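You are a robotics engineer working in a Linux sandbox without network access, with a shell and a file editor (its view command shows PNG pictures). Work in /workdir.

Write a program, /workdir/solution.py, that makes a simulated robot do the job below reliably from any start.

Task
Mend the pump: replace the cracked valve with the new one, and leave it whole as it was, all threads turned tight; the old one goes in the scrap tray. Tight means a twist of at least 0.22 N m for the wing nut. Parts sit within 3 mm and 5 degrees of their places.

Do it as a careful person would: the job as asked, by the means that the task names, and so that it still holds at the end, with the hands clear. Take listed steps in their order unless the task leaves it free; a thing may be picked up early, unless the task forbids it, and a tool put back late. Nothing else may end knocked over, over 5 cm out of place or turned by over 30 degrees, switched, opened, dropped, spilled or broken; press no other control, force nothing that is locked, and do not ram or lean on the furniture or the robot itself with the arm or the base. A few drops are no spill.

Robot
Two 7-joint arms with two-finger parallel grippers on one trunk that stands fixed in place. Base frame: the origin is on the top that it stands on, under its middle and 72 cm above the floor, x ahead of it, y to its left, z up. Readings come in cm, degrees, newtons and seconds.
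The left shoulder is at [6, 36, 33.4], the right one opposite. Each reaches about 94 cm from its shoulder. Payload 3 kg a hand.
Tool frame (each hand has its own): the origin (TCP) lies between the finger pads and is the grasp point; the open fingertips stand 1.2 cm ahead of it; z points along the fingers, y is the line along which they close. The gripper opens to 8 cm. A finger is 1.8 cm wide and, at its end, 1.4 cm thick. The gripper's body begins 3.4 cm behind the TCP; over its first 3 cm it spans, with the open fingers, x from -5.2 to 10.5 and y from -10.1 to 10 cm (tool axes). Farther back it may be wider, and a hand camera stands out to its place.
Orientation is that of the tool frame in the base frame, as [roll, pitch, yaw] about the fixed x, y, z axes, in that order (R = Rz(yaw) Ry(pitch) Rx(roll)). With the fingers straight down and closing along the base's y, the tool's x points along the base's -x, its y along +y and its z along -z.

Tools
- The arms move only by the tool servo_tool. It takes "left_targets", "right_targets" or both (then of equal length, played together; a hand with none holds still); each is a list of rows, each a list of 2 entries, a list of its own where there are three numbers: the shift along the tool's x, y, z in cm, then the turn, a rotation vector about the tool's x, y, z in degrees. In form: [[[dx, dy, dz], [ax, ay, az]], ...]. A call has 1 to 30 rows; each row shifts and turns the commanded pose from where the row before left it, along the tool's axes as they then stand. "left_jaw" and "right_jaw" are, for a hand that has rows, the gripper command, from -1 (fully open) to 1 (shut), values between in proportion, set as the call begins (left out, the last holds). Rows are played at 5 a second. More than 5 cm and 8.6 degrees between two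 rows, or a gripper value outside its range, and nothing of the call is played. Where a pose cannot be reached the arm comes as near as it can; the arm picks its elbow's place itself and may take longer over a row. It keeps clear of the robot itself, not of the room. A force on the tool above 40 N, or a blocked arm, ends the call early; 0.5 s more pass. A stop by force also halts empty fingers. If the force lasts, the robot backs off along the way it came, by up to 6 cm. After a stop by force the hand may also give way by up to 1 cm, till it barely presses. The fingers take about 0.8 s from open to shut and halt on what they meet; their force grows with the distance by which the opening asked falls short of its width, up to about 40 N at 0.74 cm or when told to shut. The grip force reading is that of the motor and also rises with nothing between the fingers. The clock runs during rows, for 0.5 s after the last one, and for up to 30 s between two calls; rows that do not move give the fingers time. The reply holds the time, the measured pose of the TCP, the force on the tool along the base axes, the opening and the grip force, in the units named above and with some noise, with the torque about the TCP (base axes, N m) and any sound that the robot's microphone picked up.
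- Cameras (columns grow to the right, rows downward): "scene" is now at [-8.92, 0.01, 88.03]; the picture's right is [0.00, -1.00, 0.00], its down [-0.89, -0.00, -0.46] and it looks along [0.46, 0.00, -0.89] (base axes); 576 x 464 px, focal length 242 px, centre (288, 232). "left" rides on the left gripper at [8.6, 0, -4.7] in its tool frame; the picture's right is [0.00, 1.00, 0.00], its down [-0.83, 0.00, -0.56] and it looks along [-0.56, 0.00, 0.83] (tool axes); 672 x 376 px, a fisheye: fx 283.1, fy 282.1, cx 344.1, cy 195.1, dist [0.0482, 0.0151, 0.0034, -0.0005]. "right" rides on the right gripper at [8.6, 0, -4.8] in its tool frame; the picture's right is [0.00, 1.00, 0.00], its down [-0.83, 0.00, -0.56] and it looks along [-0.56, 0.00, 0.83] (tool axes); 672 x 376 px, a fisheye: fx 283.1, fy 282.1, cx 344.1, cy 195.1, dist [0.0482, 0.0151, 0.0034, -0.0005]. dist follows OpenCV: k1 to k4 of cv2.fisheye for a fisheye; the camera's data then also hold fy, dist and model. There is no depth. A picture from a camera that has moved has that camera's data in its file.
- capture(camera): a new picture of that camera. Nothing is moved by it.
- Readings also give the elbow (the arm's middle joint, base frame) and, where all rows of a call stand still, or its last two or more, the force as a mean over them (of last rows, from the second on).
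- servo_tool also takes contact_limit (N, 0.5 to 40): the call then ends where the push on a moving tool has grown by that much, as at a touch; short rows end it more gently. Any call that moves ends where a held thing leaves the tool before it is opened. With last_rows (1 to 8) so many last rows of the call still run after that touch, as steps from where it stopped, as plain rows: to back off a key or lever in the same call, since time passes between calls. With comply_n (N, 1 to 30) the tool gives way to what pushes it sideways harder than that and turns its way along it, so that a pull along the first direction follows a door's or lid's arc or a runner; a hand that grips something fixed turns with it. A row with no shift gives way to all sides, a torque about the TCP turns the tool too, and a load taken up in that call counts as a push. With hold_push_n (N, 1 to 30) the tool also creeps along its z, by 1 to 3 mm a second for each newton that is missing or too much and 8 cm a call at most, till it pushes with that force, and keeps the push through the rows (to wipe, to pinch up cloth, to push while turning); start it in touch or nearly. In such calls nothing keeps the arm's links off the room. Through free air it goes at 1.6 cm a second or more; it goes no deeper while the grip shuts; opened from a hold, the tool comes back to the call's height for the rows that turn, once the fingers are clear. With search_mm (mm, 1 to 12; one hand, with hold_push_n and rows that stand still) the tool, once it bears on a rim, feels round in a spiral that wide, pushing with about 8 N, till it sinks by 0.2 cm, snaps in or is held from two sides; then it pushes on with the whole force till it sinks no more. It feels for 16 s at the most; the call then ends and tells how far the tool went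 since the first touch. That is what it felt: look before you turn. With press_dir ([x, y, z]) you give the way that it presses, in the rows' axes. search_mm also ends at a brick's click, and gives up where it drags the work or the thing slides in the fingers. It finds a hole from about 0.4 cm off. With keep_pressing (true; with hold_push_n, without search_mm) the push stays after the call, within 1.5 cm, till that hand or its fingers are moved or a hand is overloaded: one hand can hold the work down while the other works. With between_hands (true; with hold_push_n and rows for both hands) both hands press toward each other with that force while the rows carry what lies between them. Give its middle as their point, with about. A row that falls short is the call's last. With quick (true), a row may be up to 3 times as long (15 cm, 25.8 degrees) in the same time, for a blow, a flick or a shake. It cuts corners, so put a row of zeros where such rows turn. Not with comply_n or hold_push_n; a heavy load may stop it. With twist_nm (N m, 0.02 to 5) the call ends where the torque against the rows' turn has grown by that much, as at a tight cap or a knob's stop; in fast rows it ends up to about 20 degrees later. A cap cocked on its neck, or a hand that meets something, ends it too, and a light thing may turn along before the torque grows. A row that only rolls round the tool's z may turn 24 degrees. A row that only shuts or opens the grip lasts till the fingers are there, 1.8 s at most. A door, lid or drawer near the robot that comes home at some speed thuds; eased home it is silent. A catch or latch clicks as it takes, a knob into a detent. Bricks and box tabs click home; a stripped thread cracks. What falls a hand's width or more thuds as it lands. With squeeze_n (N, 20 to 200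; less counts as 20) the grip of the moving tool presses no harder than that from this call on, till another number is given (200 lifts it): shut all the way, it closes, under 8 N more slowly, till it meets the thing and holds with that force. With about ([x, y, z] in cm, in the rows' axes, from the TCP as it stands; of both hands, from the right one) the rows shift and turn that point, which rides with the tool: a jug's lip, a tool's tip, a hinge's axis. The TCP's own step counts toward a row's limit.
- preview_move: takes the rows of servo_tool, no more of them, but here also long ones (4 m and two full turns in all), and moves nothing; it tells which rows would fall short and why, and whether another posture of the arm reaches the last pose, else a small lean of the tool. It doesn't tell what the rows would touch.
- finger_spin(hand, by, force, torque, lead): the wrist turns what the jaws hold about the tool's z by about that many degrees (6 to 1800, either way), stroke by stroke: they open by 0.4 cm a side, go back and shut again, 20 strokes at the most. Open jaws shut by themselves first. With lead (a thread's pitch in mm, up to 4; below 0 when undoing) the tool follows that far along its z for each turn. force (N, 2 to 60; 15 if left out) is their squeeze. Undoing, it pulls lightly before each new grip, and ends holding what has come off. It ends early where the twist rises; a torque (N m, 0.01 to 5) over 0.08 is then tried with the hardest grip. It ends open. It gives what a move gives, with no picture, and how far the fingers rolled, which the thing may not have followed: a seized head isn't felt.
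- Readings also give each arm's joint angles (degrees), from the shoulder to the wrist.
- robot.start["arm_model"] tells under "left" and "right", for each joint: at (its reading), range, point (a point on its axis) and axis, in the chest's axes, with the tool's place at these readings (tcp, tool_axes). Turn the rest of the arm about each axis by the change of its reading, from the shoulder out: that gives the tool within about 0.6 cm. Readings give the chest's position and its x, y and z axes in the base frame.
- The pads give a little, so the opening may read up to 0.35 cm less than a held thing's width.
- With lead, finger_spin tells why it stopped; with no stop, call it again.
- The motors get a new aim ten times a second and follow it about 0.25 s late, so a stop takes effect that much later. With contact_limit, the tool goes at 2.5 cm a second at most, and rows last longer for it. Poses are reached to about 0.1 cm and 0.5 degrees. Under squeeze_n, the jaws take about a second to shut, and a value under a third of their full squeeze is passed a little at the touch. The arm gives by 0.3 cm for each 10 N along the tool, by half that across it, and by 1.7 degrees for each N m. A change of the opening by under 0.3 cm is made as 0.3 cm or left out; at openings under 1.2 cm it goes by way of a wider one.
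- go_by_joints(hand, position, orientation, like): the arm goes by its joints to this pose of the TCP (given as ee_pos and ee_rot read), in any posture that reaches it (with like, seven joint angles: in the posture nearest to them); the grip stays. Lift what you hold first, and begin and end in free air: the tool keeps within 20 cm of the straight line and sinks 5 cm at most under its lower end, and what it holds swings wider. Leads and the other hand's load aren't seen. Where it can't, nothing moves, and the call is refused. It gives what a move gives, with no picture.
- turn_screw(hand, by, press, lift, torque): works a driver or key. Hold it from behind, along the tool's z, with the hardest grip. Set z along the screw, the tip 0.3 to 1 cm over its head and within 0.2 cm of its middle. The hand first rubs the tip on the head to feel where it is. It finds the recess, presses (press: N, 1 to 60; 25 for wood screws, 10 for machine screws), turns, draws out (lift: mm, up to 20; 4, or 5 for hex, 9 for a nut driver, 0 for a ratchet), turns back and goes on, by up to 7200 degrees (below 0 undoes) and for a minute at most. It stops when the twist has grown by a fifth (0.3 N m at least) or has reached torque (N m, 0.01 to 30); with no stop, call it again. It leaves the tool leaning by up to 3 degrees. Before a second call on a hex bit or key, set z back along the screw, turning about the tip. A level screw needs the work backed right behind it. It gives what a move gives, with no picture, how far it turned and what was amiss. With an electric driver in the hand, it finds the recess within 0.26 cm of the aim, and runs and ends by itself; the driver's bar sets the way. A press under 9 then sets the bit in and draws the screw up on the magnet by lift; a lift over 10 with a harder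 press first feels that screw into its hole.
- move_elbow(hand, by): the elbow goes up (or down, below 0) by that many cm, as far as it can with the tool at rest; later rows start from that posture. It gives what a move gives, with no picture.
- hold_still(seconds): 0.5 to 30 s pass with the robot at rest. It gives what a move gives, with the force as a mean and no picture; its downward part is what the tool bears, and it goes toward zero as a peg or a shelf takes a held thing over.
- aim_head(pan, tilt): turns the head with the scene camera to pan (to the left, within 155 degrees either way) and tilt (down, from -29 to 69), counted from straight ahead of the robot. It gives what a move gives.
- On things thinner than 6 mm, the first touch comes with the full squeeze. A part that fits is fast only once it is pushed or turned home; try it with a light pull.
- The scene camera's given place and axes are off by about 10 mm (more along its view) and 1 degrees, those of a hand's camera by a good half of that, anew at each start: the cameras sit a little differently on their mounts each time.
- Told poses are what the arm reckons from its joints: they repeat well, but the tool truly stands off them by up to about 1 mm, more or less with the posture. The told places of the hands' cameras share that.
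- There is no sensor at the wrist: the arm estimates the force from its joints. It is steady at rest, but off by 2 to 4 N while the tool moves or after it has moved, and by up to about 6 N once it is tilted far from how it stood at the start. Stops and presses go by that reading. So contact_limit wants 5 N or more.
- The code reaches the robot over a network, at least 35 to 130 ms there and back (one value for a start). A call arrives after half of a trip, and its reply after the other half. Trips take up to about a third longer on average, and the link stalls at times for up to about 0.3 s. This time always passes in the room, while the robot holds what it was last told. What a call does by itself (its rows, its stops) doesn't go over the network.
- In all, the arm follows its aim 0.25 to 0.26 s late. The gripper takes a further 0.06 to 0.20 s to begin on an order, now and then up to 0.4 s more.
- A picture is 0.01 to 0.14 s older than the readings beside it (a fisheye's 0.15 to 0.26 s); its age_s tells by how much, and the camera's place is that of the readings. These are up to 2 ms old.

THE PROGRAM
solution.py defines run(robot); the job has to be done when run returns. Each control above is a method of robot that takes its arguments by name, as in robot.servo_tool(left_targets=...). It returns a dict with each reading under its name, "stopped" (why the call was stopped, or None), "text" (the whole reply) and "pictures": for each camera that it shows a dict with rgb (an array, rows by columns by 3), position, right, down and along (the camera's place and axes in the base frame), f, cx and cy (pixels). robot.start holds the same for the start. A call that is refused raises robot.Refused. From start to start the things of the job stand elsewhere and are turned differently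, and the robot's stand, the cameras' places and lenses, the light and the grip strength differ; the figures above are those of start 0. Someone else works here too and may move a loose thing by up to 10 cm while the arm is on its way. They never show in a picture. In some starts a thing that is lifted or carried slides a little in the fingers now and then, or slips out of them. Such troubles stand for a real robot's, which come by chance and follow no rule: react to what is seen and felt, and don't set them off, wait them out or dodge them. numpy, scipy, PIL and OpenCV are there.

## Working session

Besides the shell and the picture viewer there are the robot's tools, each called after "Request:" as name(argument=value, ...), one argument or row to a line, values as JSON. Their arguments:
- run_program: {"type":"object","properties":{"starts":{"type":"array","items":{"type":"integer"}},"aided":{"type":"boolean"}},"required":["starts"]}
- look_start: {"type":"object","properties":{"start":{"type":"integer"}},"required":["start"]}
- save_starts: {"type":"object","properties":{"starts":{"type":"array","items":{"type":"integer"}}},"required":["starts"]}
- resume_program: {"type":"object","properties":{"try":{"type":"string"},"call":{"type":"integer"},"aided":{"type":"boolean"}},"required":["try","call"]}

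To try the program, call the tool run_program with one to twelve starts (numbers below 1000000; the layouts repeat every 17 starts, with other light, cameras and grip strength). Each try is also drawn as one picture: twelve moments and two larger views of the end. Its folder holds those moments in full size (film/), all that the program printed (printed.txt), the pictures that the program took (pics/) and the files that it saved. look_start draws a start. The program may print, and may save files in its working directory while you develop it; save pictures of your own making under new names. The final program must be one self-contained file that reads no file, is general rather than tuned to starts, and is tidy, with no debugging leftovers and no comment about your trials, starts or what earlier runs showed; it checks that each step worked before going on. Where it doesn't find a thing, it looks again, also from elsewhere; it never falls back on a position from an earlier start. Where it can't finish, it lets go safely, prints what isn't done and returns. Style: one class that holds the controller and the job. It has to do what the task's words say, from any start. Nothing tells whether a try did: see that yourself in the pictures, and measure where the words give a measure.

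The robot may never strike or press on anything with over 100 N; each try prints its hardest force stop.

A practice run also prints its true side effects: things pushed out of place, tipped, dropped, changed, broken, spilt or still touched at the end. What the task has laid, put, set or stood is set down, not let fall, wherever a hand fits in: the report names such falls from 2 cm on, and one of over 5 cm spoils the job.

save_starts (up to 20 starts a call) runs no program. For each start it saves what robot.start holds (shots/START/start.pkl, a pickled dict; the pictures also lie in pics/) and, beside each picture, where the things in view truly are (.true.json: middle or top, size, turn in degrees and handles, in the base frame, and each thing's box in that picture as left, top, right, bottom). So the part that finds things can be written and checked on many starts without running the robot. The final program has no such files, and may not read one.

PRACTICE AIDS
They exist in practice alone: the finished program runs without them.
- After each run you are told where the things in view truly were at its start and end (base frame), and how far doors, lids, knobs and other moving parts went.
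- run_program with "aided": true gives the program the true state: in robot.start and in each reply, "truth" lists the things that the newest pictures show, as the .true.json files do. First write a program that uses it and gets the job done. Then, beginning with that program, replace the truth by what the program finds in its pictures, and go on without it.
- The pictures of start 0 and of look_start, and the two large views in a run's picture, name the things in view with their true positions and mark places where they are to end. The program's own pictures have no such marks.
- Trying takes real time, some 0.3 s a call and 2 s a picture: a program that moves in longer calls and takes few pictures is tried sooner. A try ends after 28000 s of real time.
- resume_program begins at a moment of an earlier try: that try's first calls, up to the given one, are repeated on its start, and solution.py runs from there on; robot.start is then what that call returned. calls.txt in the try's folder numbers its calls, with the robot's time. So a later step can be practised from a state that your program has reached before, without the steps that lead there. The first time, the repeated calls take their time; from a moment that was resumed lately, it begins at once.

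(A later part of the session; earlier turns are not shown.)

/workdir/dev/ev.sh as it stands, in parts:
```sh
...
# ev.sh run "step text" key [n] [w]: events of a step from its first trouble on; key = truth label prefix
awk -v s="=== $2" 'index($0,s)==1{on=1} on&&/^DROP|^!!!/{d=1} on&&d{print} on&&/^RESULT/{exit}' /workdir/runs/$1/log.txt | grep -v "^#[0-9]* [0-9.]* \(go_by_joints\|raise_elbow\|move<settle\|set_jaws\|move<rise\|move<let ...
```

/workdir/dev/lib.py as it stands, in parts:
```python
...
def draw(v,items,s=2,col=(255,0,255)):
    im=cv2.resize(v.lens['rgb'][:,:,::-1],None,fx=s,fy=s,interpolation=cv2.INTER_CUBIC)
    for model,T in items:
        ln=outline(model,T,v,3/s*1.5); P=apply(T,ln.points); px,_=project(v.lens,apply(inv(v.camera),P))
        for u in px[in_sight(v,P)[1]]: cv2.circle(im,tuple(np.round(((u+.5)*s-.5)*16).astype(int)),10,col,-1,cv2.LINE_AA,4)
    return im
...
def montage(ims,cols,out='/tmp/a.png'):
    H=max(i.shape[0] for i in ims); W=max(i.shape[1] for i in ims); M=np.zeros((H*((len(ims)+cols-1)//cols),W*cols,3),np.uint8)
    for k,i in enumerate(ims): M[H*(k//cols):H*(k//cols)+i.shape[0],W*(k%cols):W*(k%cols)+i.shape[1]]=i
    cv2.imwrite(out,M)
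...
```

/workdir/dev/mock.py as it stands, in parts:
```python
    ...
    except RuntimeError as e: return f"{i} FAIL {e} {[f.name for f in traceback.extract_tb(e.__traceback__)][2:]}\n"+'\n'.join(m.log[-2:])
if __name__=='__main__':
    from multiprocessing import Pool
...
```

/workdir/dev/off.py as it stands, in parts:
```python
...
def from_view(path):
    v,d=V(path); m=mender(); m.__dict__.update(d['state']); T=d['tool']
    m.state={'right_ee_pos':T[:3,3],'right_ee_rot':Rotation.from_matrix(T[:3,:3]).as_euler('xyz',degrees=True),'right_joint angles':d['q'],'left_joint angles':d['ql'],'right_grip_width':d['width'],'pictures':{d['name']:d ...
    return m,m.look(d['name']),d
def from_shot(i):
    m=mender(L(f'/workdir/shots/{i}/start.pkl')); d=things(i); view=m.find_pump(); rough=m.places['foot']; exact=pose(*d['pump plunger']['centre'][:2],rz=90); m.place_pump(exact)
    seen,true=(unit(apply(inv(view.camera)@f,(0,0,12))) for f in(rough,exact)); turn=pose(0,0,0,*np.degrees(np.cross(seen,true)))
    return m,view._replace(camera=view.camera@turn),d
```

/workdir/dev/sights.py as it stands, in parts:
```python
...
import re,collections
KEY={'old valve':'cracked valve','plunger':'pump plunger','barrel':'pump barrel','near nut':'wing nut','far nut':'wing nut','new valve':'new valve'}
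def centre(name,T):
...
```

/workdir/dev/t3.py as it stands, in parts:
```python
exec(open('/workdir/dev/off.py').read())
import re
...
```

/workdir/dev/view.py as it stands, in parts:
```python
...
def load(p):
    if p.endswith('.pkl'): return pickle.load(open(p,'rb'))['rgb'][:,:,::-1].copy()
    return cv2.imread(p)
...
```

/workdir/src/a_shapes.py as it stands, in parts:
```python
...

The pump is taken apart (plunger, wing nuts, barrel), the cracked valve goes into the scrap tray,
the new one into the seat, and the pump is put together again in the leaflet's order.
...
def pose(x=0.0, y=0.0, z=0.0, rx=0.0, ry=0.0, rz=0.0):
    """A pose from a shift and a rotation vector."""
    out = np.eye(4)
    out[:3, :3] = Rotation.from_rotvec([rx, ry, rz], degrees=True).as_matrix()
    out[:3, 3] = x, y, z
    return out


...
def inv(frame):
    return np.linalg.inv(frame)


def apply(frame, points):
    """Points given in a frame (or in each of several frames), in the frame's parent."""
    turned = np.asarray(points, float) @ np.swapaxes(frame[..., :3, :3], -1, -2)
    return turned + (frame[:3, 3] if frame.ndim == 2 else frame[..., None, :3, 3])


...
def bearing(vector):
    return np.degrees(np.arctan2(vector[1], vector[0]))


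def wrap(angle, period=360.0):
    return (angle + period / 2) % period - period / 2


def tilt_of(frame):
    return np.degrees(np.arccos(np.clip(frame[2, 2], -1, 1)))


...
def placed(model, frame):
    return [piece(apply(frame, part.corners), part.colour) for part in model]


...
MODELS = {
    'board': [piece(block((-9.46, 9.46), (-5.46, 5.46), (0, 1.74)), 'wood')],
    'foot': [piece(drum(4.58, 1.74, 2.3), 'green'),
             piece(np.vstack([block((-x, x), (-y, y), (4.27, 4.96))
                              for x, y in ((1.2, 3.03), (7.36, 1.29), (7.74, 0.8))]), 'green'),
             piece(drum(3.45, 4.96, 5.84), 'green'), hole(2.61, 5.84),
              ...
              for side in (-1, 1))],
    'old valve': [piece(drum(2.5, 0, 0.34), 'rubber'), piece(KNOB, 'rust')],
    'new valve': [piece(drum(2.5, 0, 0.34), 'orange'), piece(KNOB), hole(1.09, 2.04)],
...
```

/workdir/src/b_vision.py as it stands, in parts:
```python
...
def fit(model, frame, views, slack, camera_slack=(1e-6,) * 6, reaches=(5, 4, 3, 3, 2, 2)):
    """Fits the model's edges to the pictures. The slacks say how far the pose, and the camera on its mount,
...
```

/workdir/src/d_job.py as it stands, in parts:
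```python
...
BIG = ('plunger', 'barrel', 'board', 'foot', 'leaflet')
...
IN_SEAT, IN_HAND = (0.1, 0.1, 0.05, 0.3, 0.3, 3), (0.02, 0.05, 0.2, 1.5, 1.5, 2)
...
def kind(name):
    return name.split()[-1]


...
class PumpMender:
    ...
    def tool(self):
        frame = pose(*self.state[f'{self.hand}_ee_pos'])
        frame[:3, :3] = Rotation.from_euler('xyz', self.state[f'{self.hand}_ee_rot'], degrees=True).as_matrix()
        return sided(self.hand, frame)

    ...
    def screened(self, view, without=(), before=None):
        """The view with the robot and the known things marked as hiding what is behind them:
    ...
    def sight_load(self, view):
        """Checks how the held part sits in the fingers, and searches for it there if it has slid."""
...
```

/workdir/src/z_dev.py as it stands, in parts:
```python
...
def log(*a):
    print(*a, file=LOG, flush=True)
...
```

```bash
cd /workdir; cat > dev/s.sh <<'E'
#!/bin/bash
# s.sh run "from step text" "to step text" [n] [w]: compact log between two step headings
awk -v a="=== $2" -v b="=== $3" 'on&&index($0,b)==1{exit} index($0,a)==1{on=1} on' /workdir/runs/$1/log.txt | grep -v "locate\|pump \[\|hold_still\|load exp\|go_by\|set_jaws<\|move<rise" | sed -e 's/ scrap\[.*//; s/, /,/g; s/  */ /g; s/ g[0-9.]* q\[[^]]*\]//; s/.right_jaw.: /jaw/; s/.contact_limit.: /lim/; s/ cpu [0-9.]*//; s/approach<approach<//; s/stops so far.*//; s/(right hand)//; s/the commanded.*//' | awk -v k="${K:-nut}" '/^ view_/{o=" " $1; for(i=3;i<=NF;i++) if(index($i,k)==1) o=o " " $i; print o; next} {print}' | head -${4:-40} | cut -c1-${5:-150}
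E
chmod +x dev/s.sh; dev/s.sh 025_start151 "tighten the far nut" "XX" 48
```

```text
=== tighten the far nut (snap_425) t=652.3 cpu=61
#427 656.7 tighten 14 {jaw0.2} p[16.91,26.4,24.34] r[-179.7,9.7,-62.3] F[-0.5,0.4,0.5] Tz0.06 w3.23 
 reach [16.92 26.35 20.38] yaw 118 lean [ -0.06 -10.03] room 0.1 of 32
 view_430 nut[17.0,26.4,20.1]/117/0 nut[17.0,13.6,20.1]/-75/0
 seat far nut [ 0.06 0.13 -0.75 -0.04 -0.01 27.01]
#431 659.0 move<settle<take 1 p[16.9,26.45,24.36] r[180.0,10.1,-63.6] F[-0.7,-0.5,-1.1] Tz0.03 w3.23 
#432 659.8 move<take<tighten 1 p[16.84,26.35,23.37] r[180.0,10.1,-63.6] F[-0.9,0.8,0.4] Tz0.15 w3.23 
#433 661.6 take<tighten<go 4 {lim12} p[16.82,26.4,20.35] r[180.0,10.1,-63.6] F[0.9,2.7,0.3] Tz0.11 w3.23 
#434 662.8 take<tighten<go 1 {jaw1.0} p[16.98,26.46,20.37] r[180.0,10.2,-63.6] F[2.1,5.0,0.8] Tz0.05 w1.52 
#435 664.0 tighten<go<<module> 3 p[16.98,26.49,20.37] r[-179.8,9.7,-69.0] F[2.7,2.9,-1.3] Tz0.18 w1.55 
#436 665.2 tighten<go<<module> 3 p[16.98,26.5,20.37] r[-179.7,9.8,-75.0] F[2.5,3.7,-0.1] Tz0.23 w1.6 
#437 666.5 tighten<go<<module> 3 p[17.0,26.51,20.36] r[-180.0,9.9,-81.4] F[5.2,2.6,-0.1] Tz0.22 w1.6 
#438 667.6 tighten<go<<module> 3 p[17.01,26.51,20.36] r[-179.8,10.0,-87.3] F[5.0,1.9,0.1] Tz0.14 w1.6 
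 view_442 nut[17.0,26.4,20.1]/117/0 nut[17.0,13.6,20.1]/-75/0
 seat far nut [ 0.07 0.12 -0.75 -0.02 -0.01 27.51]
#443 preview right hand would fall short: row 2,3,4 (row 2: the arm would meet the other arm; short by 3.6 cm and 0.0 degrees; another posture of the 
#445 674.9 tighten 11 {jaw0.2} p[16.87,26.47,24.42] r[179.9,9.9,-63.3] F[1.9,0.7,-0.9] Tz0.08 w3.2 
 reach [16.85 26.43 20.37] yaw 117 lean [ 0.01 -10.02] room -0.1 of 32
 view_448 nut[17.0,26.4,20.1]/117/0 nut[17.0,13.6,20.1]/-75/0
 seat far nut [-0.02 0.09 -0.73 -0.09 0.05 27.23]
#449 677.2 move<take<tighten 1 p[16.84,26.27,23.36] r[179.8,9.9,-63.4] F[0.4,0.6,-0.6] Tz0.06 w3.2 
#450 679.0 take<tighten<go 3 {lim12} p[16.87,26.36,20.38] r[-179.6,10.2,-63.2] F[0.4,0.9,0.5] Tz0.09 w3.2 
#451 680.2 take<tighten<go 1 {jaw1.0} p[17.0,26.4,20.42] r[-179.5,10.3,-63.8] F[3.7,3.2,-0.5] Tz0.18 w1.52 
#452 681.4 tighten<go<<module> 3 p[17.0,26.42,20.42] r[-179.5,10.3,-68.9] F[2.0,4.4,0.0] Tz0.26 w1.55 
#453 682.6 tighten<go<<module> 3 p[16.98,26.46,20.42] r[-179.5,10.4,-75.0] F[3.4,3.1,-0.9] Tz0.1 w1.6 
#454 683.9 tighten<go<<module> 3 p[17.01,26.39,20.4] r[-179.5,9.9,-81.4] F[3.1,0.1,0.2] Tz0.27 w1.6 
#455 685.0 tighten<go<<module> 3 p[17.01,26.41,20.4] r[-179.5,10.0,-87.4] F[2.8,1.9,1.0] Tz0.09 w1.6 
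 view_459 nut[17.0,26.4,20.1]/117/0 nut[17.0,13.6,20.1]/-75/0
 seat far nut [ 0.03 0.1 -0.74 -0.04 -0. 27.03]
#460 preview right hand would fall short: row 2,3,4 (row 2: the arm would meet the other arm; short by 3.4 cm and 0.0 degrees; another posture of the 
#462 692.2 tighten 11 {jaw0.2} p[16.95,26.39,24.36] r[179.9,10.0,-63.7] F[1.7,0.5,0.1] Tz0.05 w3.2 
 reach [16.87 26.37 20.38] yaw 116 lean [ 0.03 -10.01] room -0.1 of 32
 view_465 nut[17.0,26.4,20.1]/117/0 nut[17.0,13.6,20.1]/-75/0
 seat far nut [ 0.15 0.15 -0.73 -0.06 -0.01 26.76]
#466 694.6 move<settle<take 1 p[16.74,26.5,24.36] r[179.9,10.0,-64.3] F[2.2,1.9,0.8] Tz0.09 w3.2 
#467 695.5 move<take<tighten 1 p[16.87,26.45,23.42] r[-179.6,10.2,-63.6] F[1.9,1.9,-0.4] Tz0.11 w3.2 
#468 697.3 take<tighten<go 4 {lim12} p[16.72,26.54,20.32] r[179.7,9.8,-64.2] F[0.8,-1.6,-0.9] Tz0.15 w3.2 
#469 698.5 take<tighten<go 1 {jaw1.0} p[16.9,26.61,20.33] r[179.8,9.8,-64.2] F[4.6,1.4,-0.5] Tz0.21 w1.52 
#470 699.7 tighten<go<<module> 3 p[16.94,26.56,20.34] r[-179.8,10.0,-69.7] F[5.8,2.6,0.6] Tz0.24 w1.55 
#471 700.9 tighten<go<<module> 3 p[16.95,26.58,20.34] r[-179.9,10.2,-75.6] F[5.9,3.2,0.5] Tz0.14 w1.6 
#472 702.1 tighten<go<<module> 3 p[16.97,26.59,20.35] r[179.9,9.8,-82.0] F[6.4,3.3,-1.7] Tz0.22 w1.6 
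#473 703.3 tighten<go<<module> 3 p[17.0,26.56,20.35] r[-179.9,10.0,-88.0] F[4.2,3.6,-0.4] Tz0.11 w1.6 
 view_477 nut[17.0,26.4,20.1]/117/0 nut[17.0,13.6,20.1]/-75/0
 seat far nut [ 0. 0.06 -0.73 -0.05 -0. 26.93]
#478 preview right hand would fall short: row 2,3,4 (row 2: the arm would meet the other arm; short by 4.4 cm and 0.0 degrees; another posture of the 
#480 710.6 tighten 11 {jaw0.2} p[16.87,26.34,24.42] r[179.8,10.0,-64.2] F[1.5,0.8,-1.3] Tz0.03 w3.2 
 reach [16.88 26.35 20.39] yaw 116 lean [ 0.04 -10.01] room -0.1 of 32
 view_483 nut[17.0,26.4,20.1]/117/0 nut[17.0,13.6,20.1]/-75/0
```

```bash
cd /workdir; export OMP_NUM_THREADS=1; cat dev/show.py | head -30; python dev/show.py 025_start151 270:f 274:f 280:f && echo ok; grep -h "load moved" runs/025_*/log.txt | awk '{gsub(/[][]/," "); if ($6*$6+$8*$8>0.09 || $10*$10>16) print}' | cut -c24-80 | head -30; grep -h "load moved" runs/025_*/log.txt | wc -l
```

```text
"""show.py run n[:x0,y0,x1,y1] ...: saved views with the fits drawn"""
exec(open('/workdir/dev/lib.py').read())
ims=[]
for a in sys.argv[2:]:
    run,a=(a.split('/') if '/' in a else (sys.argv[1],a))
    n,*box=a.split(':'); v,d=V(f'/workdir/runs/{run}/view_{n}.pkl'); v=v._replace(hidden=v.hidden&False)
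    items=[(MODELS[m],o[0]) for m,f,o in d['fits'] if m in MODELS]
    if box and box[0]=='f':
        c=project(v.lens,apply(inv(v.camera),apply(items[-1][1],(0,0,1))))[0]; box=[int(c[0])-60,int(c[1])-50,int(c[0])+60,int(c[1])+50]
    elif box: box=[int(x) for x in box[0].split(',')]
    s=max(1,int(500/(box[2]-box[0]))) if box else 1
    im=draw(v,items,s)
    if box: im=im[max(box[1],0)*s:box[3]*s,max(box[0],0)*s:box[2]*s]
    cv2.putText(im,n,(5,20),0,.6,(0,0,255),2); ims.append(im)
montage(ims,3 if ims[0].shape[1]<600 else 2)
d by  -0.9   0.01  0.22 -4.25 18.    3.32 
d by  -0.79  0.02  0.01 -4.99 13.99  0.47 
d by   -0.13  -0.02   0.67   0.32   2.63 -10.41 
d by  -0.79  0.    0.24  4.01  9.57 -3.55 
d by  -1.13 -0.01  0.97 -0.04  1.55  0.11 
d by  -0.05 -0.02  0.54 -2.38 -0.41  0.79 
d by   -0.52   0.     0.47  -0.4   -4.75 -23.71 
d by  -0.35  0.01  0.23 -4.8  -2.07 -9.39 
d by  -0.82  0.02  1.28  0.76 -7.71 -1.87 
d by   0.03  0.03 -0.52 -1.24  8.31  1.31 
d by  -0.28  0.05  0.26  1.66 -2.62 -1.96 
d by    0.25  -0.    -0.21  -2.65   6.75 -18.12 
d by   -0.05   0.02   0.04  -4.19  -4.26 -10.84 
230Traceback (most recent call last):
  File "/workdir/dev/show.py", line 9, in <module>
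    c=project(v.lens,apply(inv(v.camera),apply(items[-1][1],(0,0,1))))[0]; box=[int(c[0])-60,int(c[1])-50,int(c[0])+60,int(c[1])+50]
                                               ~~~~~^^^^
IndexError: list index out of range
```

```bash
cd /workdir; export OMP_NUM_THREADS=1; cat > dev/loads.py <<'E'
"""loads.py glob: error of sight_load against the truth"""
exec(open('/workdir/dev/off.py').read())
import re
KEY={'nut':'wing nut','barrel':'pump barrel','plunger':'pump plunger'}
def centre(name):
    c=np.concatenate([p.corners for p in MODELS[name]]); return (c.min(0)+c.max(0))/2
def cases(g):
    for lg in sorted(glob.glob(f'/workdir/runs/{g}/log.txt')):
        n=None
        for l in open(lg):
            if l.startswith('   view_'): n=l.split()[0]
            if 'load moved' in l and os.path.exists(p:=lg.replace('log.txt',n+'.pkl')): yield p
def err(m,d,grip):
    name=m.held; key=KEY.get(kind(name),{'old valve':'cracked valve'}.get(name,name)); T=m.tool@inv(grip); c=apply(T,centre(name))
    ts=[t for t in d['truth'] if t['name']==key]
    if not ts: return None
    t=min(ts,key=lambda t:np.linalg.norm(t['centre']-c)); return np.r_[(c-t['centre'])@m.tool[:3,:3],tilt_of(T)-t.get('tilt',0),wrap(bearing(T[:3,0])-t['yaw'],180) if name!='old valve' else 0]
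def one(p):
    m,v,d=from_view(p); g=m.grip; e0=err(m,d,g)
    if e0 is None: return None
    m.sight_load(v); return p[14:].replace('_start','/').replace('/view','').replace('.pkl',''),m.held,e0,err(m,d,m.grip)
if __name__=='__main__':
    from multiprocessing import Pool
    rs=[r for r in Pool(2).map(one,list(cases(sys.argv[1]))) if r]; bad=lambda e:np.hypot(*e[:2])>.25 or abs(e[2])>.35 or abs(e[3])>5 or abs(e[4])>6
    for p,n,a,b in rs:
        if bad(a) or bad(b): print(p,n,np.round(a,1),'->',np.round(b,1),'BAD' if bad(b) else '')
    print(len(rs),sum(bad(r[2]) for r in rs),sum(bad(r[3]) for r in rs))
E
grep -n "^import\|^from" dev/lib.py; time python dev/loads.py '02[45]_*' 2>&1 | tail -50 | sed 's/  */ /g'
```

```text
1:import pickle,json,sys,glob,time
Traceback (most recent call last):
 File "/workdir/dev/loads.py", line 24, in <module>
 rs=[r for r in Pool(2).map(one,list(cases(sys.argv[1]))) if r]; bad=lambda e:np.hypot(*e[:2])>.25 or abs(e[2])>.35 or abs(e[3])>5 or abs(e[4])>6
 ~~~~^^^^^^^^^^^^^^^^^^^^
 File "/workdir/dev/loads.py", line 12, in cases
 if 'load moved' in l and os.path.exists(p:=lg.replace('log.txt',n+'.pkl')): yield p
 ^^
NameError: name 'os' is not defined. Did you forget to import 'os'?
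real	0m0.666s
user	0m0.588s
sys	0m0.077s
```

```bash
cd /workdir; export OMP_NUM_THREADS=1; sed -i 's/^import re$/import re,os/' dev/loads.py; time python dev/loads.py '02[45]_*' 2>&1 | tail -50 | sed 's/  */ /g'
```

```text
025/145_537 plunger [ -0.1 -0.1 0. 0. -33.8] -> [-0.7 -0.4 2.5 18.1 -9.2] BAD
025/145_565 plunger [-0. -0.1 0.1 0.4 -0.7] -> [ -0.7 -0.1 1.8 14.4 -11.2] BAD
025/146_216 new valve [-0.1 -0. -0.5 0.1 8. ] -> [-0.2 -0.1 0.2 2.5 18.4] BAD
025/146_220 new valve [-0.1 -0.1 0.1 0.3 18.1] -> [-0.1 -0.1 0.1 0.9 18. ] BAD
025/146_230 new valve [-0.1 -0.1 0.1 -2.9 18. ] -> [-0.1 -0.1 -0. 0. 11.8] BAD
025/146_297 barrel [ -1.2 0.2 -3.4 -28.1 14.7] -> [ -1.2 0.2 -3.4 -27.7 15.3] BAD
025/146_317 barrel [-0. 0.1 0.1 -0.1 -8. ] -> [-0. 0.1 0.1 0.1 -8.2] BAD
025/148_48 plunger [-0.2 -0. 0.1 0.4 -1.8] -> [-0.9 0.4 1.6 10.2 19.6] BAD
025/148_88 plunger [-0.2 0. -0.4 -2.7 8.4] -> [-1.3 0. 0.8 -1.2 5.6] BAD
025/148_353 far nut [-0. 0. -0.4 0.4 -0. ] -> [-0. 0. -0.5 1.6 0.2] BAD
025/148_357 far nut [-0.1 -0. -0.4 -1.9 0.2] -> [-0.1 -0. 0.1 0.4 -0.6] 
025/149_161 old valve [-0.2 0.1 0.1 -0. 0. ] -> [-0.2 0.1 0.1 0.2 0. ] BAD
025/149_182 new valve [ 0. 0.3 0. -3. -18.1] -> [ 0. 0.1 0. -0.3 -18.7] BAD
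025/149_418 plunger [-0.2 0.1 0.1 -0.7 -0. ] -> [-0.2 0.1 0.1 -0.5 0.3] BAD
025/149_432 plunger [-0.2 0.1 0.1 0.1 -0.3] -> [-0.2 0.1 0. 0.6 -0.4] BAD
025/151_78 near nut [ -0.1 0. 0. -0.9 -16.1] -> [-0.6 0. 0.5 3.5 7.7] BAD
025/151_117 far nut [-0.1 0. 0. 0.4 0.1] -> [-0.4 0.1 0.3 3.8 10.1] BAD
025/151_270 far nut [-0.1 0. -0.4 0.2 -0.4] -> [-0.9 0. 0.9 7.9 1.5] BAD
025/151_274 far nut [-0.9 0. 1. -7.8 1.5] -> [-0.6 0.1 0.6 0.5 0.2] BAD
025/151_280 far nut [-0.6 0.1 0.5 0.2 0.6] -> [-0.6 0.1 0.4 1. 0.6] BAD
025/151_329 near nut [-0. -0. 0. -0.8 0.5] -> [-0.3 0. 0.3 2. 2.5] BAD
025/151_333 near nut [-0.2 0.1 0.3 -2.6 3.4] -> [-0.2 0.1 0.3 -2.4 2.9] BAD
025/153_79 near nut [ -0.1 0. 0.1 0.3 -12. ] -> [ 0.2 -0. -0.1 7.5 6.3] BAD
025/153_117 far nut [ 0. -0. 0. -0.7 -4.8] -> [-0.1 0. 0.1 5.2 5.9] BAD
025/153_186 new valve [-0. -0.2 0. -0.8 -1.1] -> [ 0. 0.1 -0. 7.1 10. ] BAD
245 17 24
real	0m56.458s
user	1m37.375s
sys	0m1.916s
```

```bash
cd /workdir; export OMP_NUM_THREADS=1; cat > dev/loadshow.py <<'E'
__name__='x'
exec(open('/workdir/dev/loads.py').read())
ims=[]
for a in sys.argv[1:]:
    r,n=a.split('_'); m,v,d=from_view(f"/workdir/runs/{r.replace('/','_start')}/view_{n}.pkl"); T=m.tool@inv(m.grip)
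    w=m.screened(v,[m.held,*m.places],T); sh=fit(MODELS[m.held],T,[w],IN_HAND)[2]; m.sight_load(v)
    im=draw(w,[(MODELS[m.held],T),(MODELS[m.held],m.tool@inv(m.grip))],3); y0=(100 if m.held in BIG else 170)
    im=im[y0*3:(y0+200)*3,244*3:444*3] if m.held in BIG else cv2.resize(im[(y0+20)*3:(y0+150)*3,279*3:409*3],(600,600)); im=cv2.resize(im,(430,430))
    cv2.putText(im,f'{a} {sh:.2f}',(5,20),0,.6,(0,0,255),2); ims.append(im)
montage(ims,3)
E
python dev/loadshow.py 025/145_565 025/148_48 025/151_270 025/151_117 025/151_329 025/153_186 && echo ok
```

```text
ok
```

View /tmp/a.png

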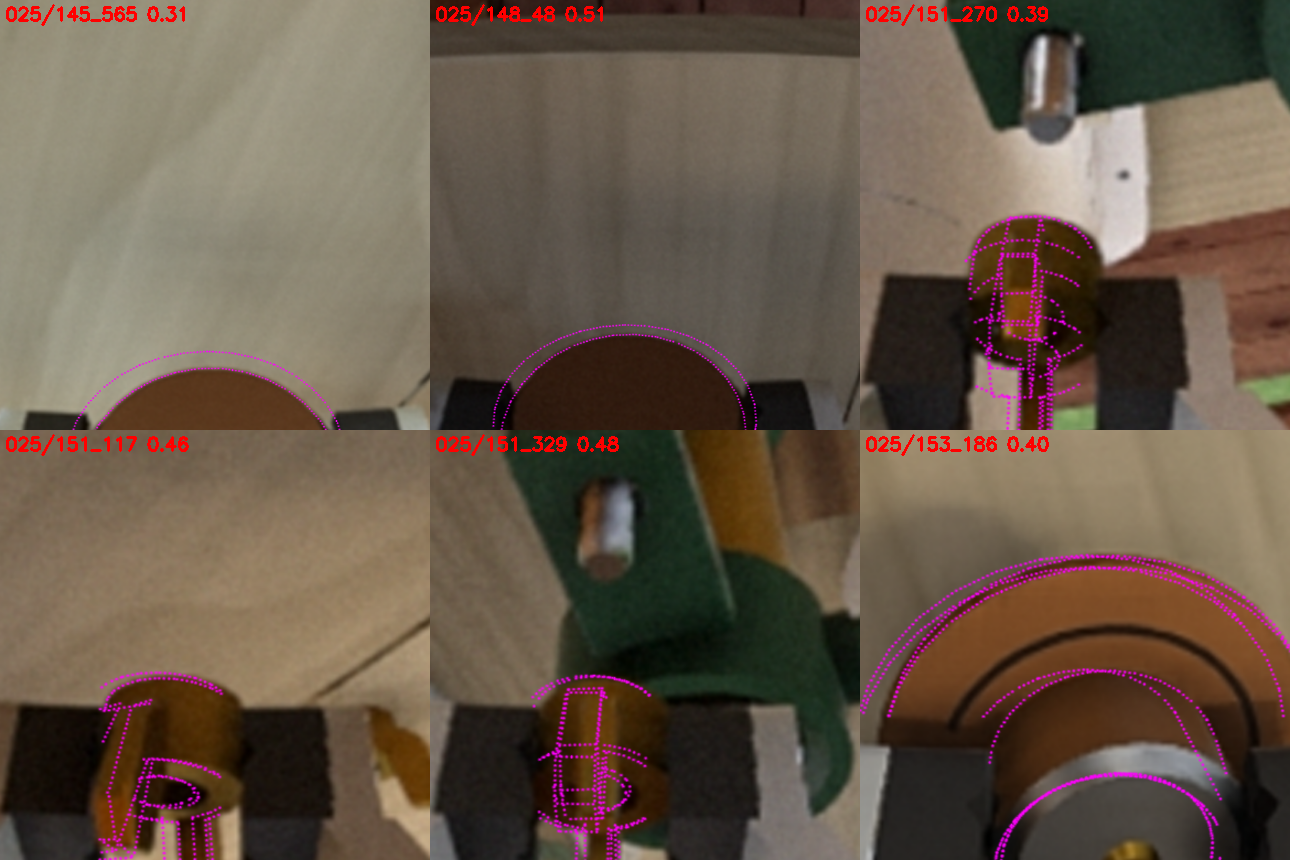

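```bash
cd /workdir; export OMP_NUM_THREADS=1; cat > dev/loads2.py <<'E'
__name__='x'
exec(open('/workdir/dev/loads.py').read())
def prep(m,view):
    view = m.screened(view, [m.held, *m.places], m.tool @ inv(m.grip)); view = view._replace(camera=inv(m.tool) @ view.camera)
    return placed(MODELS[m.held], inv(m.grip)),view
def one(p):
    try: m,v,d=from_view(p)
    except Exception: return None
    if not m.held: return None
    g=m.grip; e0=err(m,d,g)
    if e0 is None: return None
    model,w=prep(m,v); down=-m.tool[2,:3]; out={}
    for key,cs in (('a',(1e-6,)*6),('c',(.06,.06,.06,.1,.1,.1))):
        for s in (0,.25,.5,.75,1.0,-.4):
            for pitch in ((0,-8,8) if key=='c' else (0,)):
                T,_,sh=fit(model,pose(*s*down,ry=pitch),[w],IN_HAND,cs); out[key,s,pitch]=(sh,err(m,d,g@inv(T)))
    m.sight_load(v)
    return p[14:].replace('_start','/').replace('/view','').replace('.pkl',''),m.held,e0,err(m,d,m.grip),out
from multiprocessing import Pool
import __main__; __main__.one=one; one.__module__='__main__'
rs=[r for r in Pool(2).map(one,list(cases('02[2-5]_*'))) if r]; pickle.dump(rs,open('/tmp/loads.pkl','wb')); print(len(rs))
E
time python dev/loads2.py 2>&1 | tail -5
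```

```text
442
real	3m1.434s
user	5m39.022s
sys	0m2.875s
```

```bash
cd /workdir; cat > /tmp/t.py <<'E'
import pickle,numpy as np
np.set_printoptions(precision=1,suppress=True,linewidth=200)
rs=pickle.load(open('/tmp/loads.pkl','rb'))
bad=lambda e:np.hypot(*e[:2])>.3 or abs(e[2])>.3 or abs(e[3])>5
rs=[r for r in rs if r[0] not in('025/151_274','025/151_280')]
print('prior',sum(bad(r[2]) for r in rs),'now',sum(bad(r[3]) for r in rs))
def pick(out,key,ms,mp,ss=(0,.25,.5,.75,1.0)):
    return max(((sh-ms*(s!=0)-mp*(p!=0),i,e) for i,((k,s,p),(sh,e)) in enumerate(out.items()) if k==key and s in ss),key=lambda t:t[0])[2]
for key in 'ac':
    for ms in (.03,.06,.1,.15,9):
        print(key,ms,[sum(bad(pick(r[4],key,ms,mp)) for r in rs) for mp in ((.05,.1,.2,9) if key=='c' else (9,))])
for r in rs:
    e=pick(r[4],'c',.06,9)
    if bad(e) or bad(r[2]): print(r[0],r[1],r[2][:4],e[:4],'BAD'*int(bad(e)),[round(r[4]['c',s,0][0],2).item() for s in (0,.25,.5,.75,1.0)])
E
python /tmp/t.py | sed 's/  */ /g'
```

```text
prior 24 now 23
a 0.03 [np.int64(21)]
a 0.06 [np.int64(18)]
a 0.1 [np.int64(18)]
a 0.15 [np.int64(18)]
a 9 [np.int64(22)]
c 0.03 [np.int64(25), np.int64(22), np.int64(20), np.int64(21)]
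c 0.06 [np.int64(22), np.int64(19), np.int64(17), np.int64(18)]
c 0.1 [np.int64(22), np.int64(19), np.int64(17), np.int64(18)]
c 0.15 [np.int64(22), np.int64(19), np.int64(17), np.int64(18)]
c 9 [np.int64(28), np.int64(25), np.int64(22), np.int64(22)]
022/122_148 far nut [ 0. -0.1 0.1 -7.8] [ 0. -0.1 0.2 -7.9] BAD [0.36, 0.31, 0.29, 0.29, 0.28]
022/123_110 plunger [ 0.6 -0. -0.2 0.2] [ 0.6 -0. -0.2 0.4] BAD [0.36, 0.21, 0.21, 0.15, 0.18]
022/125_122 near nut [ 0.5 0.3 0.3 38.8] [ 0.5 0.3 0.3 38.2] BAD [0.34, 0.35, 0.4, 0.29, 0.19]
022/125_209 near nut [ 0.2 -0.3 0. 3.3] [ 0.2 -0.3 0.1 3.6] BAD [0.27, 0.27, 0.18, 0.22, 0.22]
022/125_231 near nut [-0.4 -0.3 -0. -2. ] [-1.2 -0.3 0.7 -2.5] BAD [0.2, 0.25, 0.24, 0.24, 0.27]
022/125_252 near nut [-0.2 0.2 0.1 0.2] [-0.2 0.2 0.1 0.2] [0.26, 0.31, 0.25, 0.26, 0.24]
022/128_182 near nut [ 0.4 -0.1 -0. -0.6] [ 0.3 -0.1 -0.1 0.4] BAD [0.42, 0.32, 0.2, 0.19, 0.23]
022/130_202 near nut [1.7 0. 1.4 1.6] [1.7 0. 1.3 1.6] BAD [0.51, 0.35, 0.33, 0.28, 0.19]
022/131_144 near nut [-0.2 0.4 0. 26.2] [-0.1 0.8 0.7 26.4] BAD [0.24, 0.28, 0.32, 0.33, 0.18]
022/131_164 near nut [ 0.2 0. -0.1 21.2] [ 0.2 -0. -0.1 20.4] BAD [0.25, 0.23, 0.25, 0.3, 0.3]
022/131_371 new valve [-0.1 -0. 0.7 0.1] [-0.1 -0. 1.7 0.3] BAD [0.41, 0.44, 0.49, 0.45, 0.52]
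022/131_415 new valve [-0. -0.1 0.4 -0.8] [-0. -0. 0.4 -0.1] BAD [0.54, 0.22, 0.25, 0.33, 0.35]
023/132_203 barrel [ -1.9 0.3 -1.7 -29.4] [ -1.9 0.2 -1.7 -29.6] BAD [0.15, 0.14, 0.1, 0.1, 0.12]
023/132_413 barrel [ 0.7 0.2 -0.9 -6.4] [ 1.1 0. -0.5 -5.3] BAD [0.18, 0.16, 0.25, 0.21, 0.2]
023/135_116 near nut [-0.4 0. 0.2 0.3] [-0.4 0. 0.3 0.5] BAD [0.66, 0.25, 0.07, 0.06, 0.06]
023/135_356 barrel [ 2.7 0.2 -0.5 -23.5] [ 2.7 0.2 -0.5 -23.8] BAD [0.21, 0.22, 0.23, 0.23, 0.22]
023/135_377 barrel [ -1.9 -0.2 -1.7 -27. ] [ -1.9 -0.2 -1.7 -27.3] BAD [0.09, 0.14, 0.09, 0.14, 0.11]
025/146_216 new valve [-0.1 -0. -0.5 0.1] [-0.1 -0.1 0. 0.2] [0.27, 0.35, 0.91, 0.39, 0.49]
025/146_297 barrel [ -1.2 0.2 -3.4 -28.1] [ -1.2 0.2 -3.4 -27.8] BAD [0.27, 0.26, 0.33, 0.3, 0.32]
025/148_88 plunger [-0.2 0. -0.4 -2.7] [-0.2 0.1 -0.5 -3.9] BAD [0.59, 0.28, 0.33, 0.2, 0.17]
025/148_353 far nut [-0. 0. -0.4 0.4] [-0. 0. 0. 0.6] [0.62, 0.63, 0.84, 0.48, 0.46]
025/148_357 far nut [-0.1 -0. -0.4 -1.9] [-0.1 -0. 0.1 -1.2] [0.55, 0.58, 0.86, 0.49, 0.5]
025/151_270 far nut [-0.1 0. -0.4 0.2] [-0.1 0.1 0. 0.2] [0.42, 0.8, 0.86, 0.57, 0.49]
025/151_333 near nut [-0.2 0.1 0.3 -2.6] [-0.2 0.1 0.3 -2.4] [0.69, 0.46, 0.46, 0.54, 0.4]
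```

```bash
cd /workdir; K=new dev/s.sh 025_start146 "put in the new valve" "put in the barrel" 44 170 | tail -38; K=barrel dev/s.sh 025_start146 "put in the barrel" "XX" 44 170
```

```text
 reach [16.11 -4.69 2.35] yaw 204 lean [0. 0.] room 2.6 of 1267
 view_206 new[16.0,-5.0,1.1]/63/0
 sight new valve [15.99 -5.1 0. ] yaw -116 tilt 0 
#207 324.0 move<settle<take 1 p[16.1,-5.12,8.27] r[-179.7,0.1,22.3] F[0.4,-0.5,-0.3] Tz-0.1 w7.02 
#208 325.1 move<take<pick 2 p[15.94,-5.03,5.31] r[179.7,-0.2,22.4] F[0.1,-0.5,0.9] Tz0.21 w7.02 
#209 326.9 take<pick<bring 3 {lim12} p[16.01,-5.16,2.33] r[179.8,0.3,22.3] F[0.3,-0.9,1.2] Tz0.1 w7.02 
#210 328.6 take<pick<bring 1 {jaw1.0} p[16.01,-5.16,2.34] r[179.9,0.2,22.3] F[0.4,-1.0,1.3] Tz0.12 w2.48 
#213 335.5 insert 23 p[12.0,14.93,24.42] r[179.8,0.3,-131.7] F[0.6,-1.1,-0.4] Tz0.05 w2.45 
 reach [12.04 14.96 7.34] yaw 48 lean [-0.1 -0.2] room 0.9 of 1
 view_216 new[11.9,14.9,22.6]/-98/0
 load moved in hand by [ -0.13 -0.02 0.67 0.32 2.63 -10.41]
#217 339.0 move<settle<lower 2 p[11.94,14.95,24.47] r[179.2,3.0,-142.0] F[0.2,-0.4,-0.8] Tz0.05 w2.45 
#218 341.3 move<lower<insert 8 p[12.01,14.88,10.0] r[179.6,1.7,-142.3] F[2.3,1.5,3.9] Tz0.22 w2.45 
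 view_220 new[12.0,14.9,8.1]/-108/1
 load moved in hand by [ 0.01 -0.02 -0.02 -0.57 0.61 0.09]
#221 344.1 move<settle<lower 1 p[12.02,15.07,9.66] r[179.8,2.0,-141.5] F[10.3,2.2,12.2] Tz0.82 w2.45 
#222 345.0 move<settle<lower 1 p[12.02,15.05,9.64] r[179.9,1.9,-141.5] F[15.8,7.0,15.6] Tz1.05 w2.45 
#223 346.4 move<settle<lower 1 p[12.24,15.16,9.63] r[179.1,1.1,-144.5] F[1.5,0.7,0.5] Tz0.06 w2.45 STOP stopped in row 1 : the force on the tool passed its limit at 45 N 
!!! RuntimeError('the hand did not get where it should (stopped in row 1 : the force on the tool passed its limit at 45 N (the readings are from after the stop); 
#224 348.6 back_off<<module><_run_code 8 p[12.15,15.08,24.45] r[179.1,1.3,-144.7] F[0.0,-0.4,-1.2] Tz-0.03 w2.45 
=== put in the new valve (snap_225) t=349.7 cpu=41
 reach NONE of 1 best room -0.6
#227 355.1 reach 16 p[24.88,-3.06,7.05] r[179.8,3.4,-172.5] F[0.6,-1.2,-0.5] Tz0.13 w2.45 
 reach [24.87 -2.98 2.99] yaw 8 lean [-0.12 -3.37] room 3.6 of 306
 view_230 new[24.9,-3.0,5.2]/-138/3
 load moved in hand by [ 0.17 0.01 -0.16 0.3 -3.04 6.19]
#231 359.2 move<set_down<put_aside 4 {lim15} p[25.0,-2.89,3.79] r[179.9,0.5,-166.5] F[-0.1,-0.8,0.2] Tz-0.01 w2.45 
#232 361.2 set_down<put_aside<insert 5 {lim6} p[25.06,-2.94,2.87] r[179.9,0.5,-165.9] F[-0.2,-1.5,1.5] Tz0.03 w2.45 STOP stopped in row 5 : the force on the tool changed 
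#234 363.5 move<let_go<set_down 3 p[25.02,-3.0,8.86] r[179.7,0.0,-166.0] F[0.4,0.2,0.0] Tz-0.03 w4.25 
 view_236 new[25.0,-2.9,1.1]/-131/0
 sight new valve [25.05 -2.93 0. ] yaw 48 tilt 0 
#238 373.6 pick 28 {jaw-0.75} p[25.04,-2.97,8.43] r[-179.9,-0.3,12.5] F[0.7,-0.3,0.8] Tz0.0 w6.95 
 reach [25.05 -2.93 2.35] yaw 192 lean [-0. -0.] room 2.9 of 1267
 view_241 new[25.0,-2.9,1.1]/-131/0
 sight new valve [24.99 -2.96 0. ] yaw 49 tilt 0 
#242 376.3 move<take<pick 2 p[24.93,-2.93,5.39] r[179.7,0.4,12.4] F[0.9,-0.8,-0.4] Tz-0.08 w6.95 
#243 378.2 take<pick<bring 4 {lim12} p[25.02,-2.99,2.34] r[-179.9,-0.2,12.3] F[-1.1,-1.0,0.2] Tz0.05 w6.95 
#244 379.4 take<pick<bring 1 {jaw1.0} p[25.01,-3.0,2.34] r[-179.9,-0.2,12.5] F[-0.3,-0.5,0.7] Tz0.1 w2.48 
=== put in the barrel (snap_264) t=401.6 cpu=47
#266 407.4 pick 19 {jaw-1.0} p[41.6,-9.26,18.91] r[179.9,0.0,-57.8] F[0.7,-0.3,0.4] Tz-0.07 w7.99 
 reach [41.6 -9.17 12.9 ] yaw 122 lean [-0. 0.] room 0.9 of 88
 view_271 barrel[40.4,-7.2,7.3]/0/180
 sight barrel NONE 
 sight barrel [ 40.5 -10.34 14.44] yaw -180 tilt 180 upset
#273 422.0 pick 13 {jaw-1.0} p[39.16,-5.34,16.89] r[-179.9,-55.1,-74.9] F[-2.2,-0.8,-0.1] Tz0.41 w7.99 
 reach [ 40.41 -10.03 13.47] yaw 105 lean [ 0. 55.] room 0.5 of 192
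 view_276 barrel[40.4,-7.2,7.3]/0/180
 sight barrel [ 40.47 -10.34 14.37] yaw -180 tilt 180 upset
#277 427.6 move<settle<take 1 p[38.6,-5.48,16.78] r[180.0,-55.1,-68.6] F[-3.3,-0.8,-0.4] Tz0.32 w7.99 
#278 428.6 move<take<pick 2 p[39.5,-7.76,15.18] r[179.9,-55.1,-68.6] F[-2.7,-0.7,-0.2] Tz0.36 w7.99 
#279 430.5 take<pick<bring 4 {lim12} p[40.23,-10.01,13.36] r[-180.0,-55.1,-68.7] F[-2.5,0.4,0.8] Tz0.41 w7.99 
#280 432.4 take<pick<bring 1 {jaw1.0} p[40.32,-10.01,13.35] r[179.8,-54.8,-68.5] F[-1.8,-0.5,-0.6] Tz0.43 w4.9 
#283 441.6 reach 30 p[37.4,-2.02,15.63] r[-137.1,30.7,153.2] F[-1.6,-0.3,-5.8] Tz0.19 w4.9 
#284 442.6 reach 2 p[37.4,-1.89,14.39] r[-136.9,30.8,153.3] F[-1.3,-0.7,-6.3] Tz0.21 w4.9 STOP stopped in row 2 : the force on the tool passed its limit at 40 N (the read
!!! RuntimeError('the hand did not get where it should (stopped in row 2 : the force on the tool passed its limit at 40 N (the readings are from after the stop); 
#285 443.4 back_off<<module><_run_code 1 p[37.41,-1.88,16.36] r[-136.9,30.8,153.3] F[-1.4,-0.6,-6.8] Tz0.26 w4.9 
=== put in the barrel (snap_285) t=443.4 cpu=59
#287 453.0 reach 30 p[35.51,-10.4,23.36] r[156.7,13.0,-75.1] F[1.6,-0.8,-6.4] Tz-0.02 w4.9 
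#288 456.2 reach 12 p[35.0,-12.49,13.33] r[-172.7,39.0,-26.2] F[2.1,-1.1,-6.2] Tz0.04 w4.9 STOP stopped in row 12 : the force on the tool passed its limit at 40 N (the re
!!! RuntimeError('the hand did not get where it should (stopped in row 12 : the force on the tool passed its limit at 40 N (the readings are from after the stop); 
#289 457.2 back_off<<module><_run_code 2 p[34.92,-12.55,16.43] r[-172.3,39.0,-25.9] F[2.1,1.1,-4.5] Tz0.15 w4.9 
=== put in the barrel (snap_291) t=460.2 cpu=62
#293 468.3 reach 30 p[36.99,-4.61,23.42] r[-145.5,-11.0,-179.0] F[-1.4,-1.4,-6.5] Tz0.08 w4.9 
#294 471.4 reach 12 p[37.24,-2.02,8.07] r[-136.1,31.6,153.5] F[-3.9,-1.8,1.8] Tz0.04 w4.93 
 reach [37.29 -2.07 3.93] yaw 308 lean [ 34.63 -37.71] room 0.4 of 918
 view_297 barrel[40.6,-8.6,8.5]/-156/114
 load moved in hand by [-0. -0.03 -0.04 -0.7 0.02 -0.22]
#298 476.0 move<set_down<put_aside 4 {lim15} p[37.24,-2.04,4.86] r[-135.3,30.7,153.6] F[-5.0,-0.4,3.7] Tz0.09 w4.93 
#299 478.0 set_down<put_aside<insert 5 {lim6} p[37.38,-2.07,4.07] r[-136.1,30.6,153.9] F[0.2,-1.0,-2.0] Tz0.08 w4.93 STOP stopped in row 5 : the force on the tool changed
#301 480.9 move<let_go<set_down 3 p[37.21,2.48,7.84] r[-137.6,29.8,152.6] F[-1.2,-0.3,-0.6] Tz0.22 w6.73 
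 view_303 barrel[41.1,-6.6,5.9]/-147/87
 sight barrel [36.76 -1.23 2.51] yaw 33 tilt 87 upset
#305 492.2 pick 12 {jaw-1.0} p[44.47,-10.39,14.7] r[-179.9,0.0,123.8] F[0.1,-0.8,0.4] Tz-0.03 w7.99 
 reach [ 44.42 -10.43 8.71] yaw 304 lean [0. 0.] room -0.3 of 32
 view_308 barrel[41.1,-6.6,5.9]/-147/87
 sight barrel [36.71 -1.11 2.47] yaw 33 tilt 87 upset
#309 498.5 move<take<pick 2 p[44.39,-10.27,11.7] r[-179.9,0.0,123.8] F[1.0,-0.9,1.2] Tz-0.15 w7.99 
#310 500.3 take<pick<bring 4 {lim12} p[44.33,-10.35,8.76] r[180.0,0.0,123.2] F[0.4,-1.4,0.4] Tz0.05 w7.99 
#311 501.8 take<pick<bring 1 {jaw1.0} p[44.29,-10.33,8.77] r[-179.8,0.1,123.3] F[-1.0,-1.2,0.9] Tz0.03 w1.69 
#314 510.2 reach 27 p[40.92,-8.32,12.9] r[-178.7,0.0,-50.4] F[-0.5,-0.6,-5.5] Tz-0.02 w1.69 
 reach [40.81 -8.33 8.92] yaw 130 lean [1. 0.09] room 3.6 of 612
 view_317 barrel[44.5,-11.6,10.1]/47/87
```

```bash
cd /workdir; grep "view_\|^===\|^!!!" runs/025_start146/log.txt | awk '/^===|^!!!/{print substr($0,1,70); next} {b=""; for(i=3;i<=NF;i++) if(index($i,"barrel")==1) b=$i; if(b!=p && b!="") print $1,b; if(b!="") p=b}' | sed -n 8,32p; K=barrel dev/s.sh 025_start146 "put in the barrel (snap_291" "XX" 44 170 | tail -22
```

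```text
=== take out the barrel (snap_138) t=221.2 cpu=25
view_153 barrel[38.3,-8.6,11.2]/-100/0
view_159 barrel[38.5,-8.6,7.3]/-100/0
=== scrap the old valve (snap_159) t=251.3 cpu=28
!!!  RuntimeError('the old valve slipped out of the fingers') ['bring:
=== scrap the old valve (snap_173) t=274.3 cpu=30
=== put in the new valve (snap_197) t=307.2 cpu=35
view_206 barrel[40.4,-7.2,7.3]/0/180
!!!  RuntimeError('the hand did not get where it should (stopped in ro
=== put in the new valve (snap_225) t=349.7 cpu=41
=== put in the barrel (snap_264) t=401.6 cpu=47
!!!  RuntimeError('the hand did not get where it should (stopped in ro
=== put in the barrel (snap_285) t=443.4 cpu=59
!!!  RuntimeError('the hand did not get where it should (stopped in ro
=== put in the barrel (snap_291) t=460.2 cpu=62
view_297 barrel[40.6,-8.6,8.5]/-156/114
view_303 barrel[41.1,-6.6,5.9]/-147/87
view_317 barrel[44.5,-11.6,10.1]/47/87
view_323 barrel[44.5,-11.5,6.0]/47/87
!!!  RuntimeError('cannot find the barrel') ['bring:1430', 'pick:1180'
=== put in the barrel (snap_372) t=675.3 cpu=175
!!!  RuntimeError('cannot find the barrel') ['bring:1430', 'pick:1180'
=== put in the barrel (snap_428) t=843.6 cpu=279
!!!  RuntimeError('cannot find the barrel') ['bring:1430', 'pick:1180'
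#318 515.6 move<set_down<put_aside 3 {lim15} p[40.78,-8.29,9.95] r[-178.8,0.2,-49.9] F[0.6,-0.4,-5.8] Tz0.01 w1.69 
#319 517.2 set_down<put_aside<insert 5 {lim6} p[40.79,-8.39,8.9] r[-179.1,0.0,-49.9] F[0.7,-0.8,-6.1] Tz-0.02 w1.69 
#321 519.7 move<let_go<set_down 3 p[40.71,-8.41,14.92] r[-179.1,0.0,-50.0] F[0.4,0.0,0.1] Tz-0.01 w3.49 
 view_323 barrel[44.5,-11.5,6.0]/47/87
 sight barrel NONE upset
 reach NONE of 9 best room -7.0
 reach NONE of 9 best room -9.0
#325 531.2 outlooks 19 {jaw0.13} p[41.7,-17.99,22.05] r[-179.7,-0.1,-169.9] F[0.1,-0.9,0.6] Tz-0.11 w3.49 
 reach [ 41.66 -17.98 22. ] yaw 10 lean [-0. -0.] room 4.0 of 9
 view_328 barrel[44.5,-11.5,6.0]/47/87
 sight barrel NONE upset
#330 549.0 outlooks 24 {jaw0.13} p[29.97,-14.37,32.04] r[179.9,0.1,-10.3] F[0.1,-0.9,0.5] Tz-0.06 w3.49 
 reach [ 29.88 -14.39 32. ] yaw 170 lean [-0. -0.] room 4.0 of 9
 view_333 barrel[44.5,-11.5,6.0]/47/87
 sight barrel [ 49.77 -16.23 2.62] yaw -131 tilt 87 upset
#335 564.6 pick 11 {jaw-1.0} p[39.14,-5.22,14.02] r[179.9,-29.8,-41.4] F[-1.1,-0.5,-0.2] Tz0.22 w7.99 
 reach [41.5 -7.32 8.8 ] yaw 139 lean [-0. 30.] room 1.1 of 32
 view_338 barrel[44.5,-11.5,6.0]/47/87
 sight barrel NONE upset
 sight barrel NONE upset
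 reach NONE of 9 best room -7.9
 reach NONE of 9 best room -3.3
```

```bash
cd /workdir; K=cra dev/s.sh 025_start146 "scrap the old valve" "put in the new" 40 150 | sed 's/ Tz[-0-9.]*//' | sed -n '9,40p'; grep -h "heard" runs/025_start146/log.txt | sed 's/ .*heard/ heard/' | tr '\n' ' '; grep -l "barrel\[[^ ]*/180 " runs/*/log.txt; grep -ho "barrel\[[^ ]*/180 " runs/*/log.txt | sort -u | head
```

```text
#169 267.9 move<pull_out<bring 8 p[12.17,14.92,24.37] r[-179.8,-0.3,-47.6] F[0.0,-0.8,-1.0] w2.48 
#171 271.9 reach 26 p[23.61,-2.08,24.29] r[176.2,-19.1,-48.6] F[-1.4,-0.9,-0.9] w0.0 STOP stopped in row 13 : the held thing left the tool; 
!!! RuntimeError('the old valve slipped out of the fingers') ['bring:1432','scrap:1245','reach:838','approach:1568','approach:828','travel:676','play:
#172 272.8 back_off<<module><_run_code 1 p[23.58,-2.12,24.35] r[176.1,-19.1,-48.6] F[-0.6,-1.1,-0.9] w0.0 
=== scrap the old valve (snap_173) t=274.3 cpu=30
 view_175 cra[24.6,-1.2,1.1]/-79/0
 sight old valve [24.62 -1.29 0. ] yaw 87 tilt 0 
#177 281.6 pick 10 {jaw-0.75} p[24.68,-1.33,8.38] r[180.0,0.0,-57.1] F[-0.4,-0.8,0.2] w6.95 
 reach [24.62 -1.29 2.35] yaw 123 lean [ 0. -0.] room 0.5 of 1267
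 view_180 cra[24.6,-1.2,1.1]/-79/0
 sight old valve [24.64 -1.27 0. ] yaw 87 tilt 0 
#181 284.3 move<take<pick 2 p[24.64,-1.25,5.34] r[179.9,0.0,-57.1] F[-0.5,-0.4,0.1] w6.95 
#182 286.1 take<pick<bring 3 {lim12} p[24.6,-1.25,2.36] r[180.0,0.0,-57.1] F[0.5,0.0,0.8] w6.95 
#183 287.4 take<pick<bring 1 {jaw1.0} p[24.6,-1.26,2.36] r[180.0,0.0,-57.0] F[0.3,0.1,0.8] w2.52 
#186 295.2 reach 25 p[1.65,-18.52,11.87] r[-179.9,-37.8,-50.2] F[-2.8,-0.2,-1.1] w2.52 
 reach [ 1.71 -18.49 3.78] yaw 130 lean [-0. 38.] room 0.8 of 1440
 view_189 cra[2.2,-19.2,10.7]/-77/38
 sight tray [ 3.77 -21.1 0. ] yaw 180 tilt 0 
 view_191 cra[2.2,-19.2,10.7]/-77/38
 load moved in hand by [-0.01 0. -0.07 0.01 -0.17 0.12]
#192 302.0 move<set_down<scrap 8 {lim15} p[1.4,-18.91,4.75] r[-179.9,-38.5,-50.2] F[-2.0,0.0,-0.9] w2.52 
#193 303.6 set_down<scrap<bring 5 {lim6} p[1.36,-18.85,3.74] r[-179.9,-37.8,-49.6] F[-0.7,-0.9,1.8] w2.52 
#195 306.1 move<let_go<set_down 3 p[-0.98,-16.07,8.44] r[-180.0,-37.8,-49.6] F[-1.7,-0.4,0.2] w4.32 
 view_197 cra[2.6,-19.8,1.5]/-76/0
 sight old valve [ 2.63 -19.85 0.4 ] yaw 88 tilt 0 
#171 heard: thud | stopped in row 13 (right hand): the held thing left the tool; the commanded pose is now the measured one runs/022_start127/log.txt
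runs/023_start139/log.txt
runs/025_start146/log.txt
barrel[39.1,-16.6,7.3]/-137/180 
barrel[40.4,-7.2,7.3]/0/180 
barrel[44.2,12.4,7.3]/-57/180 
```

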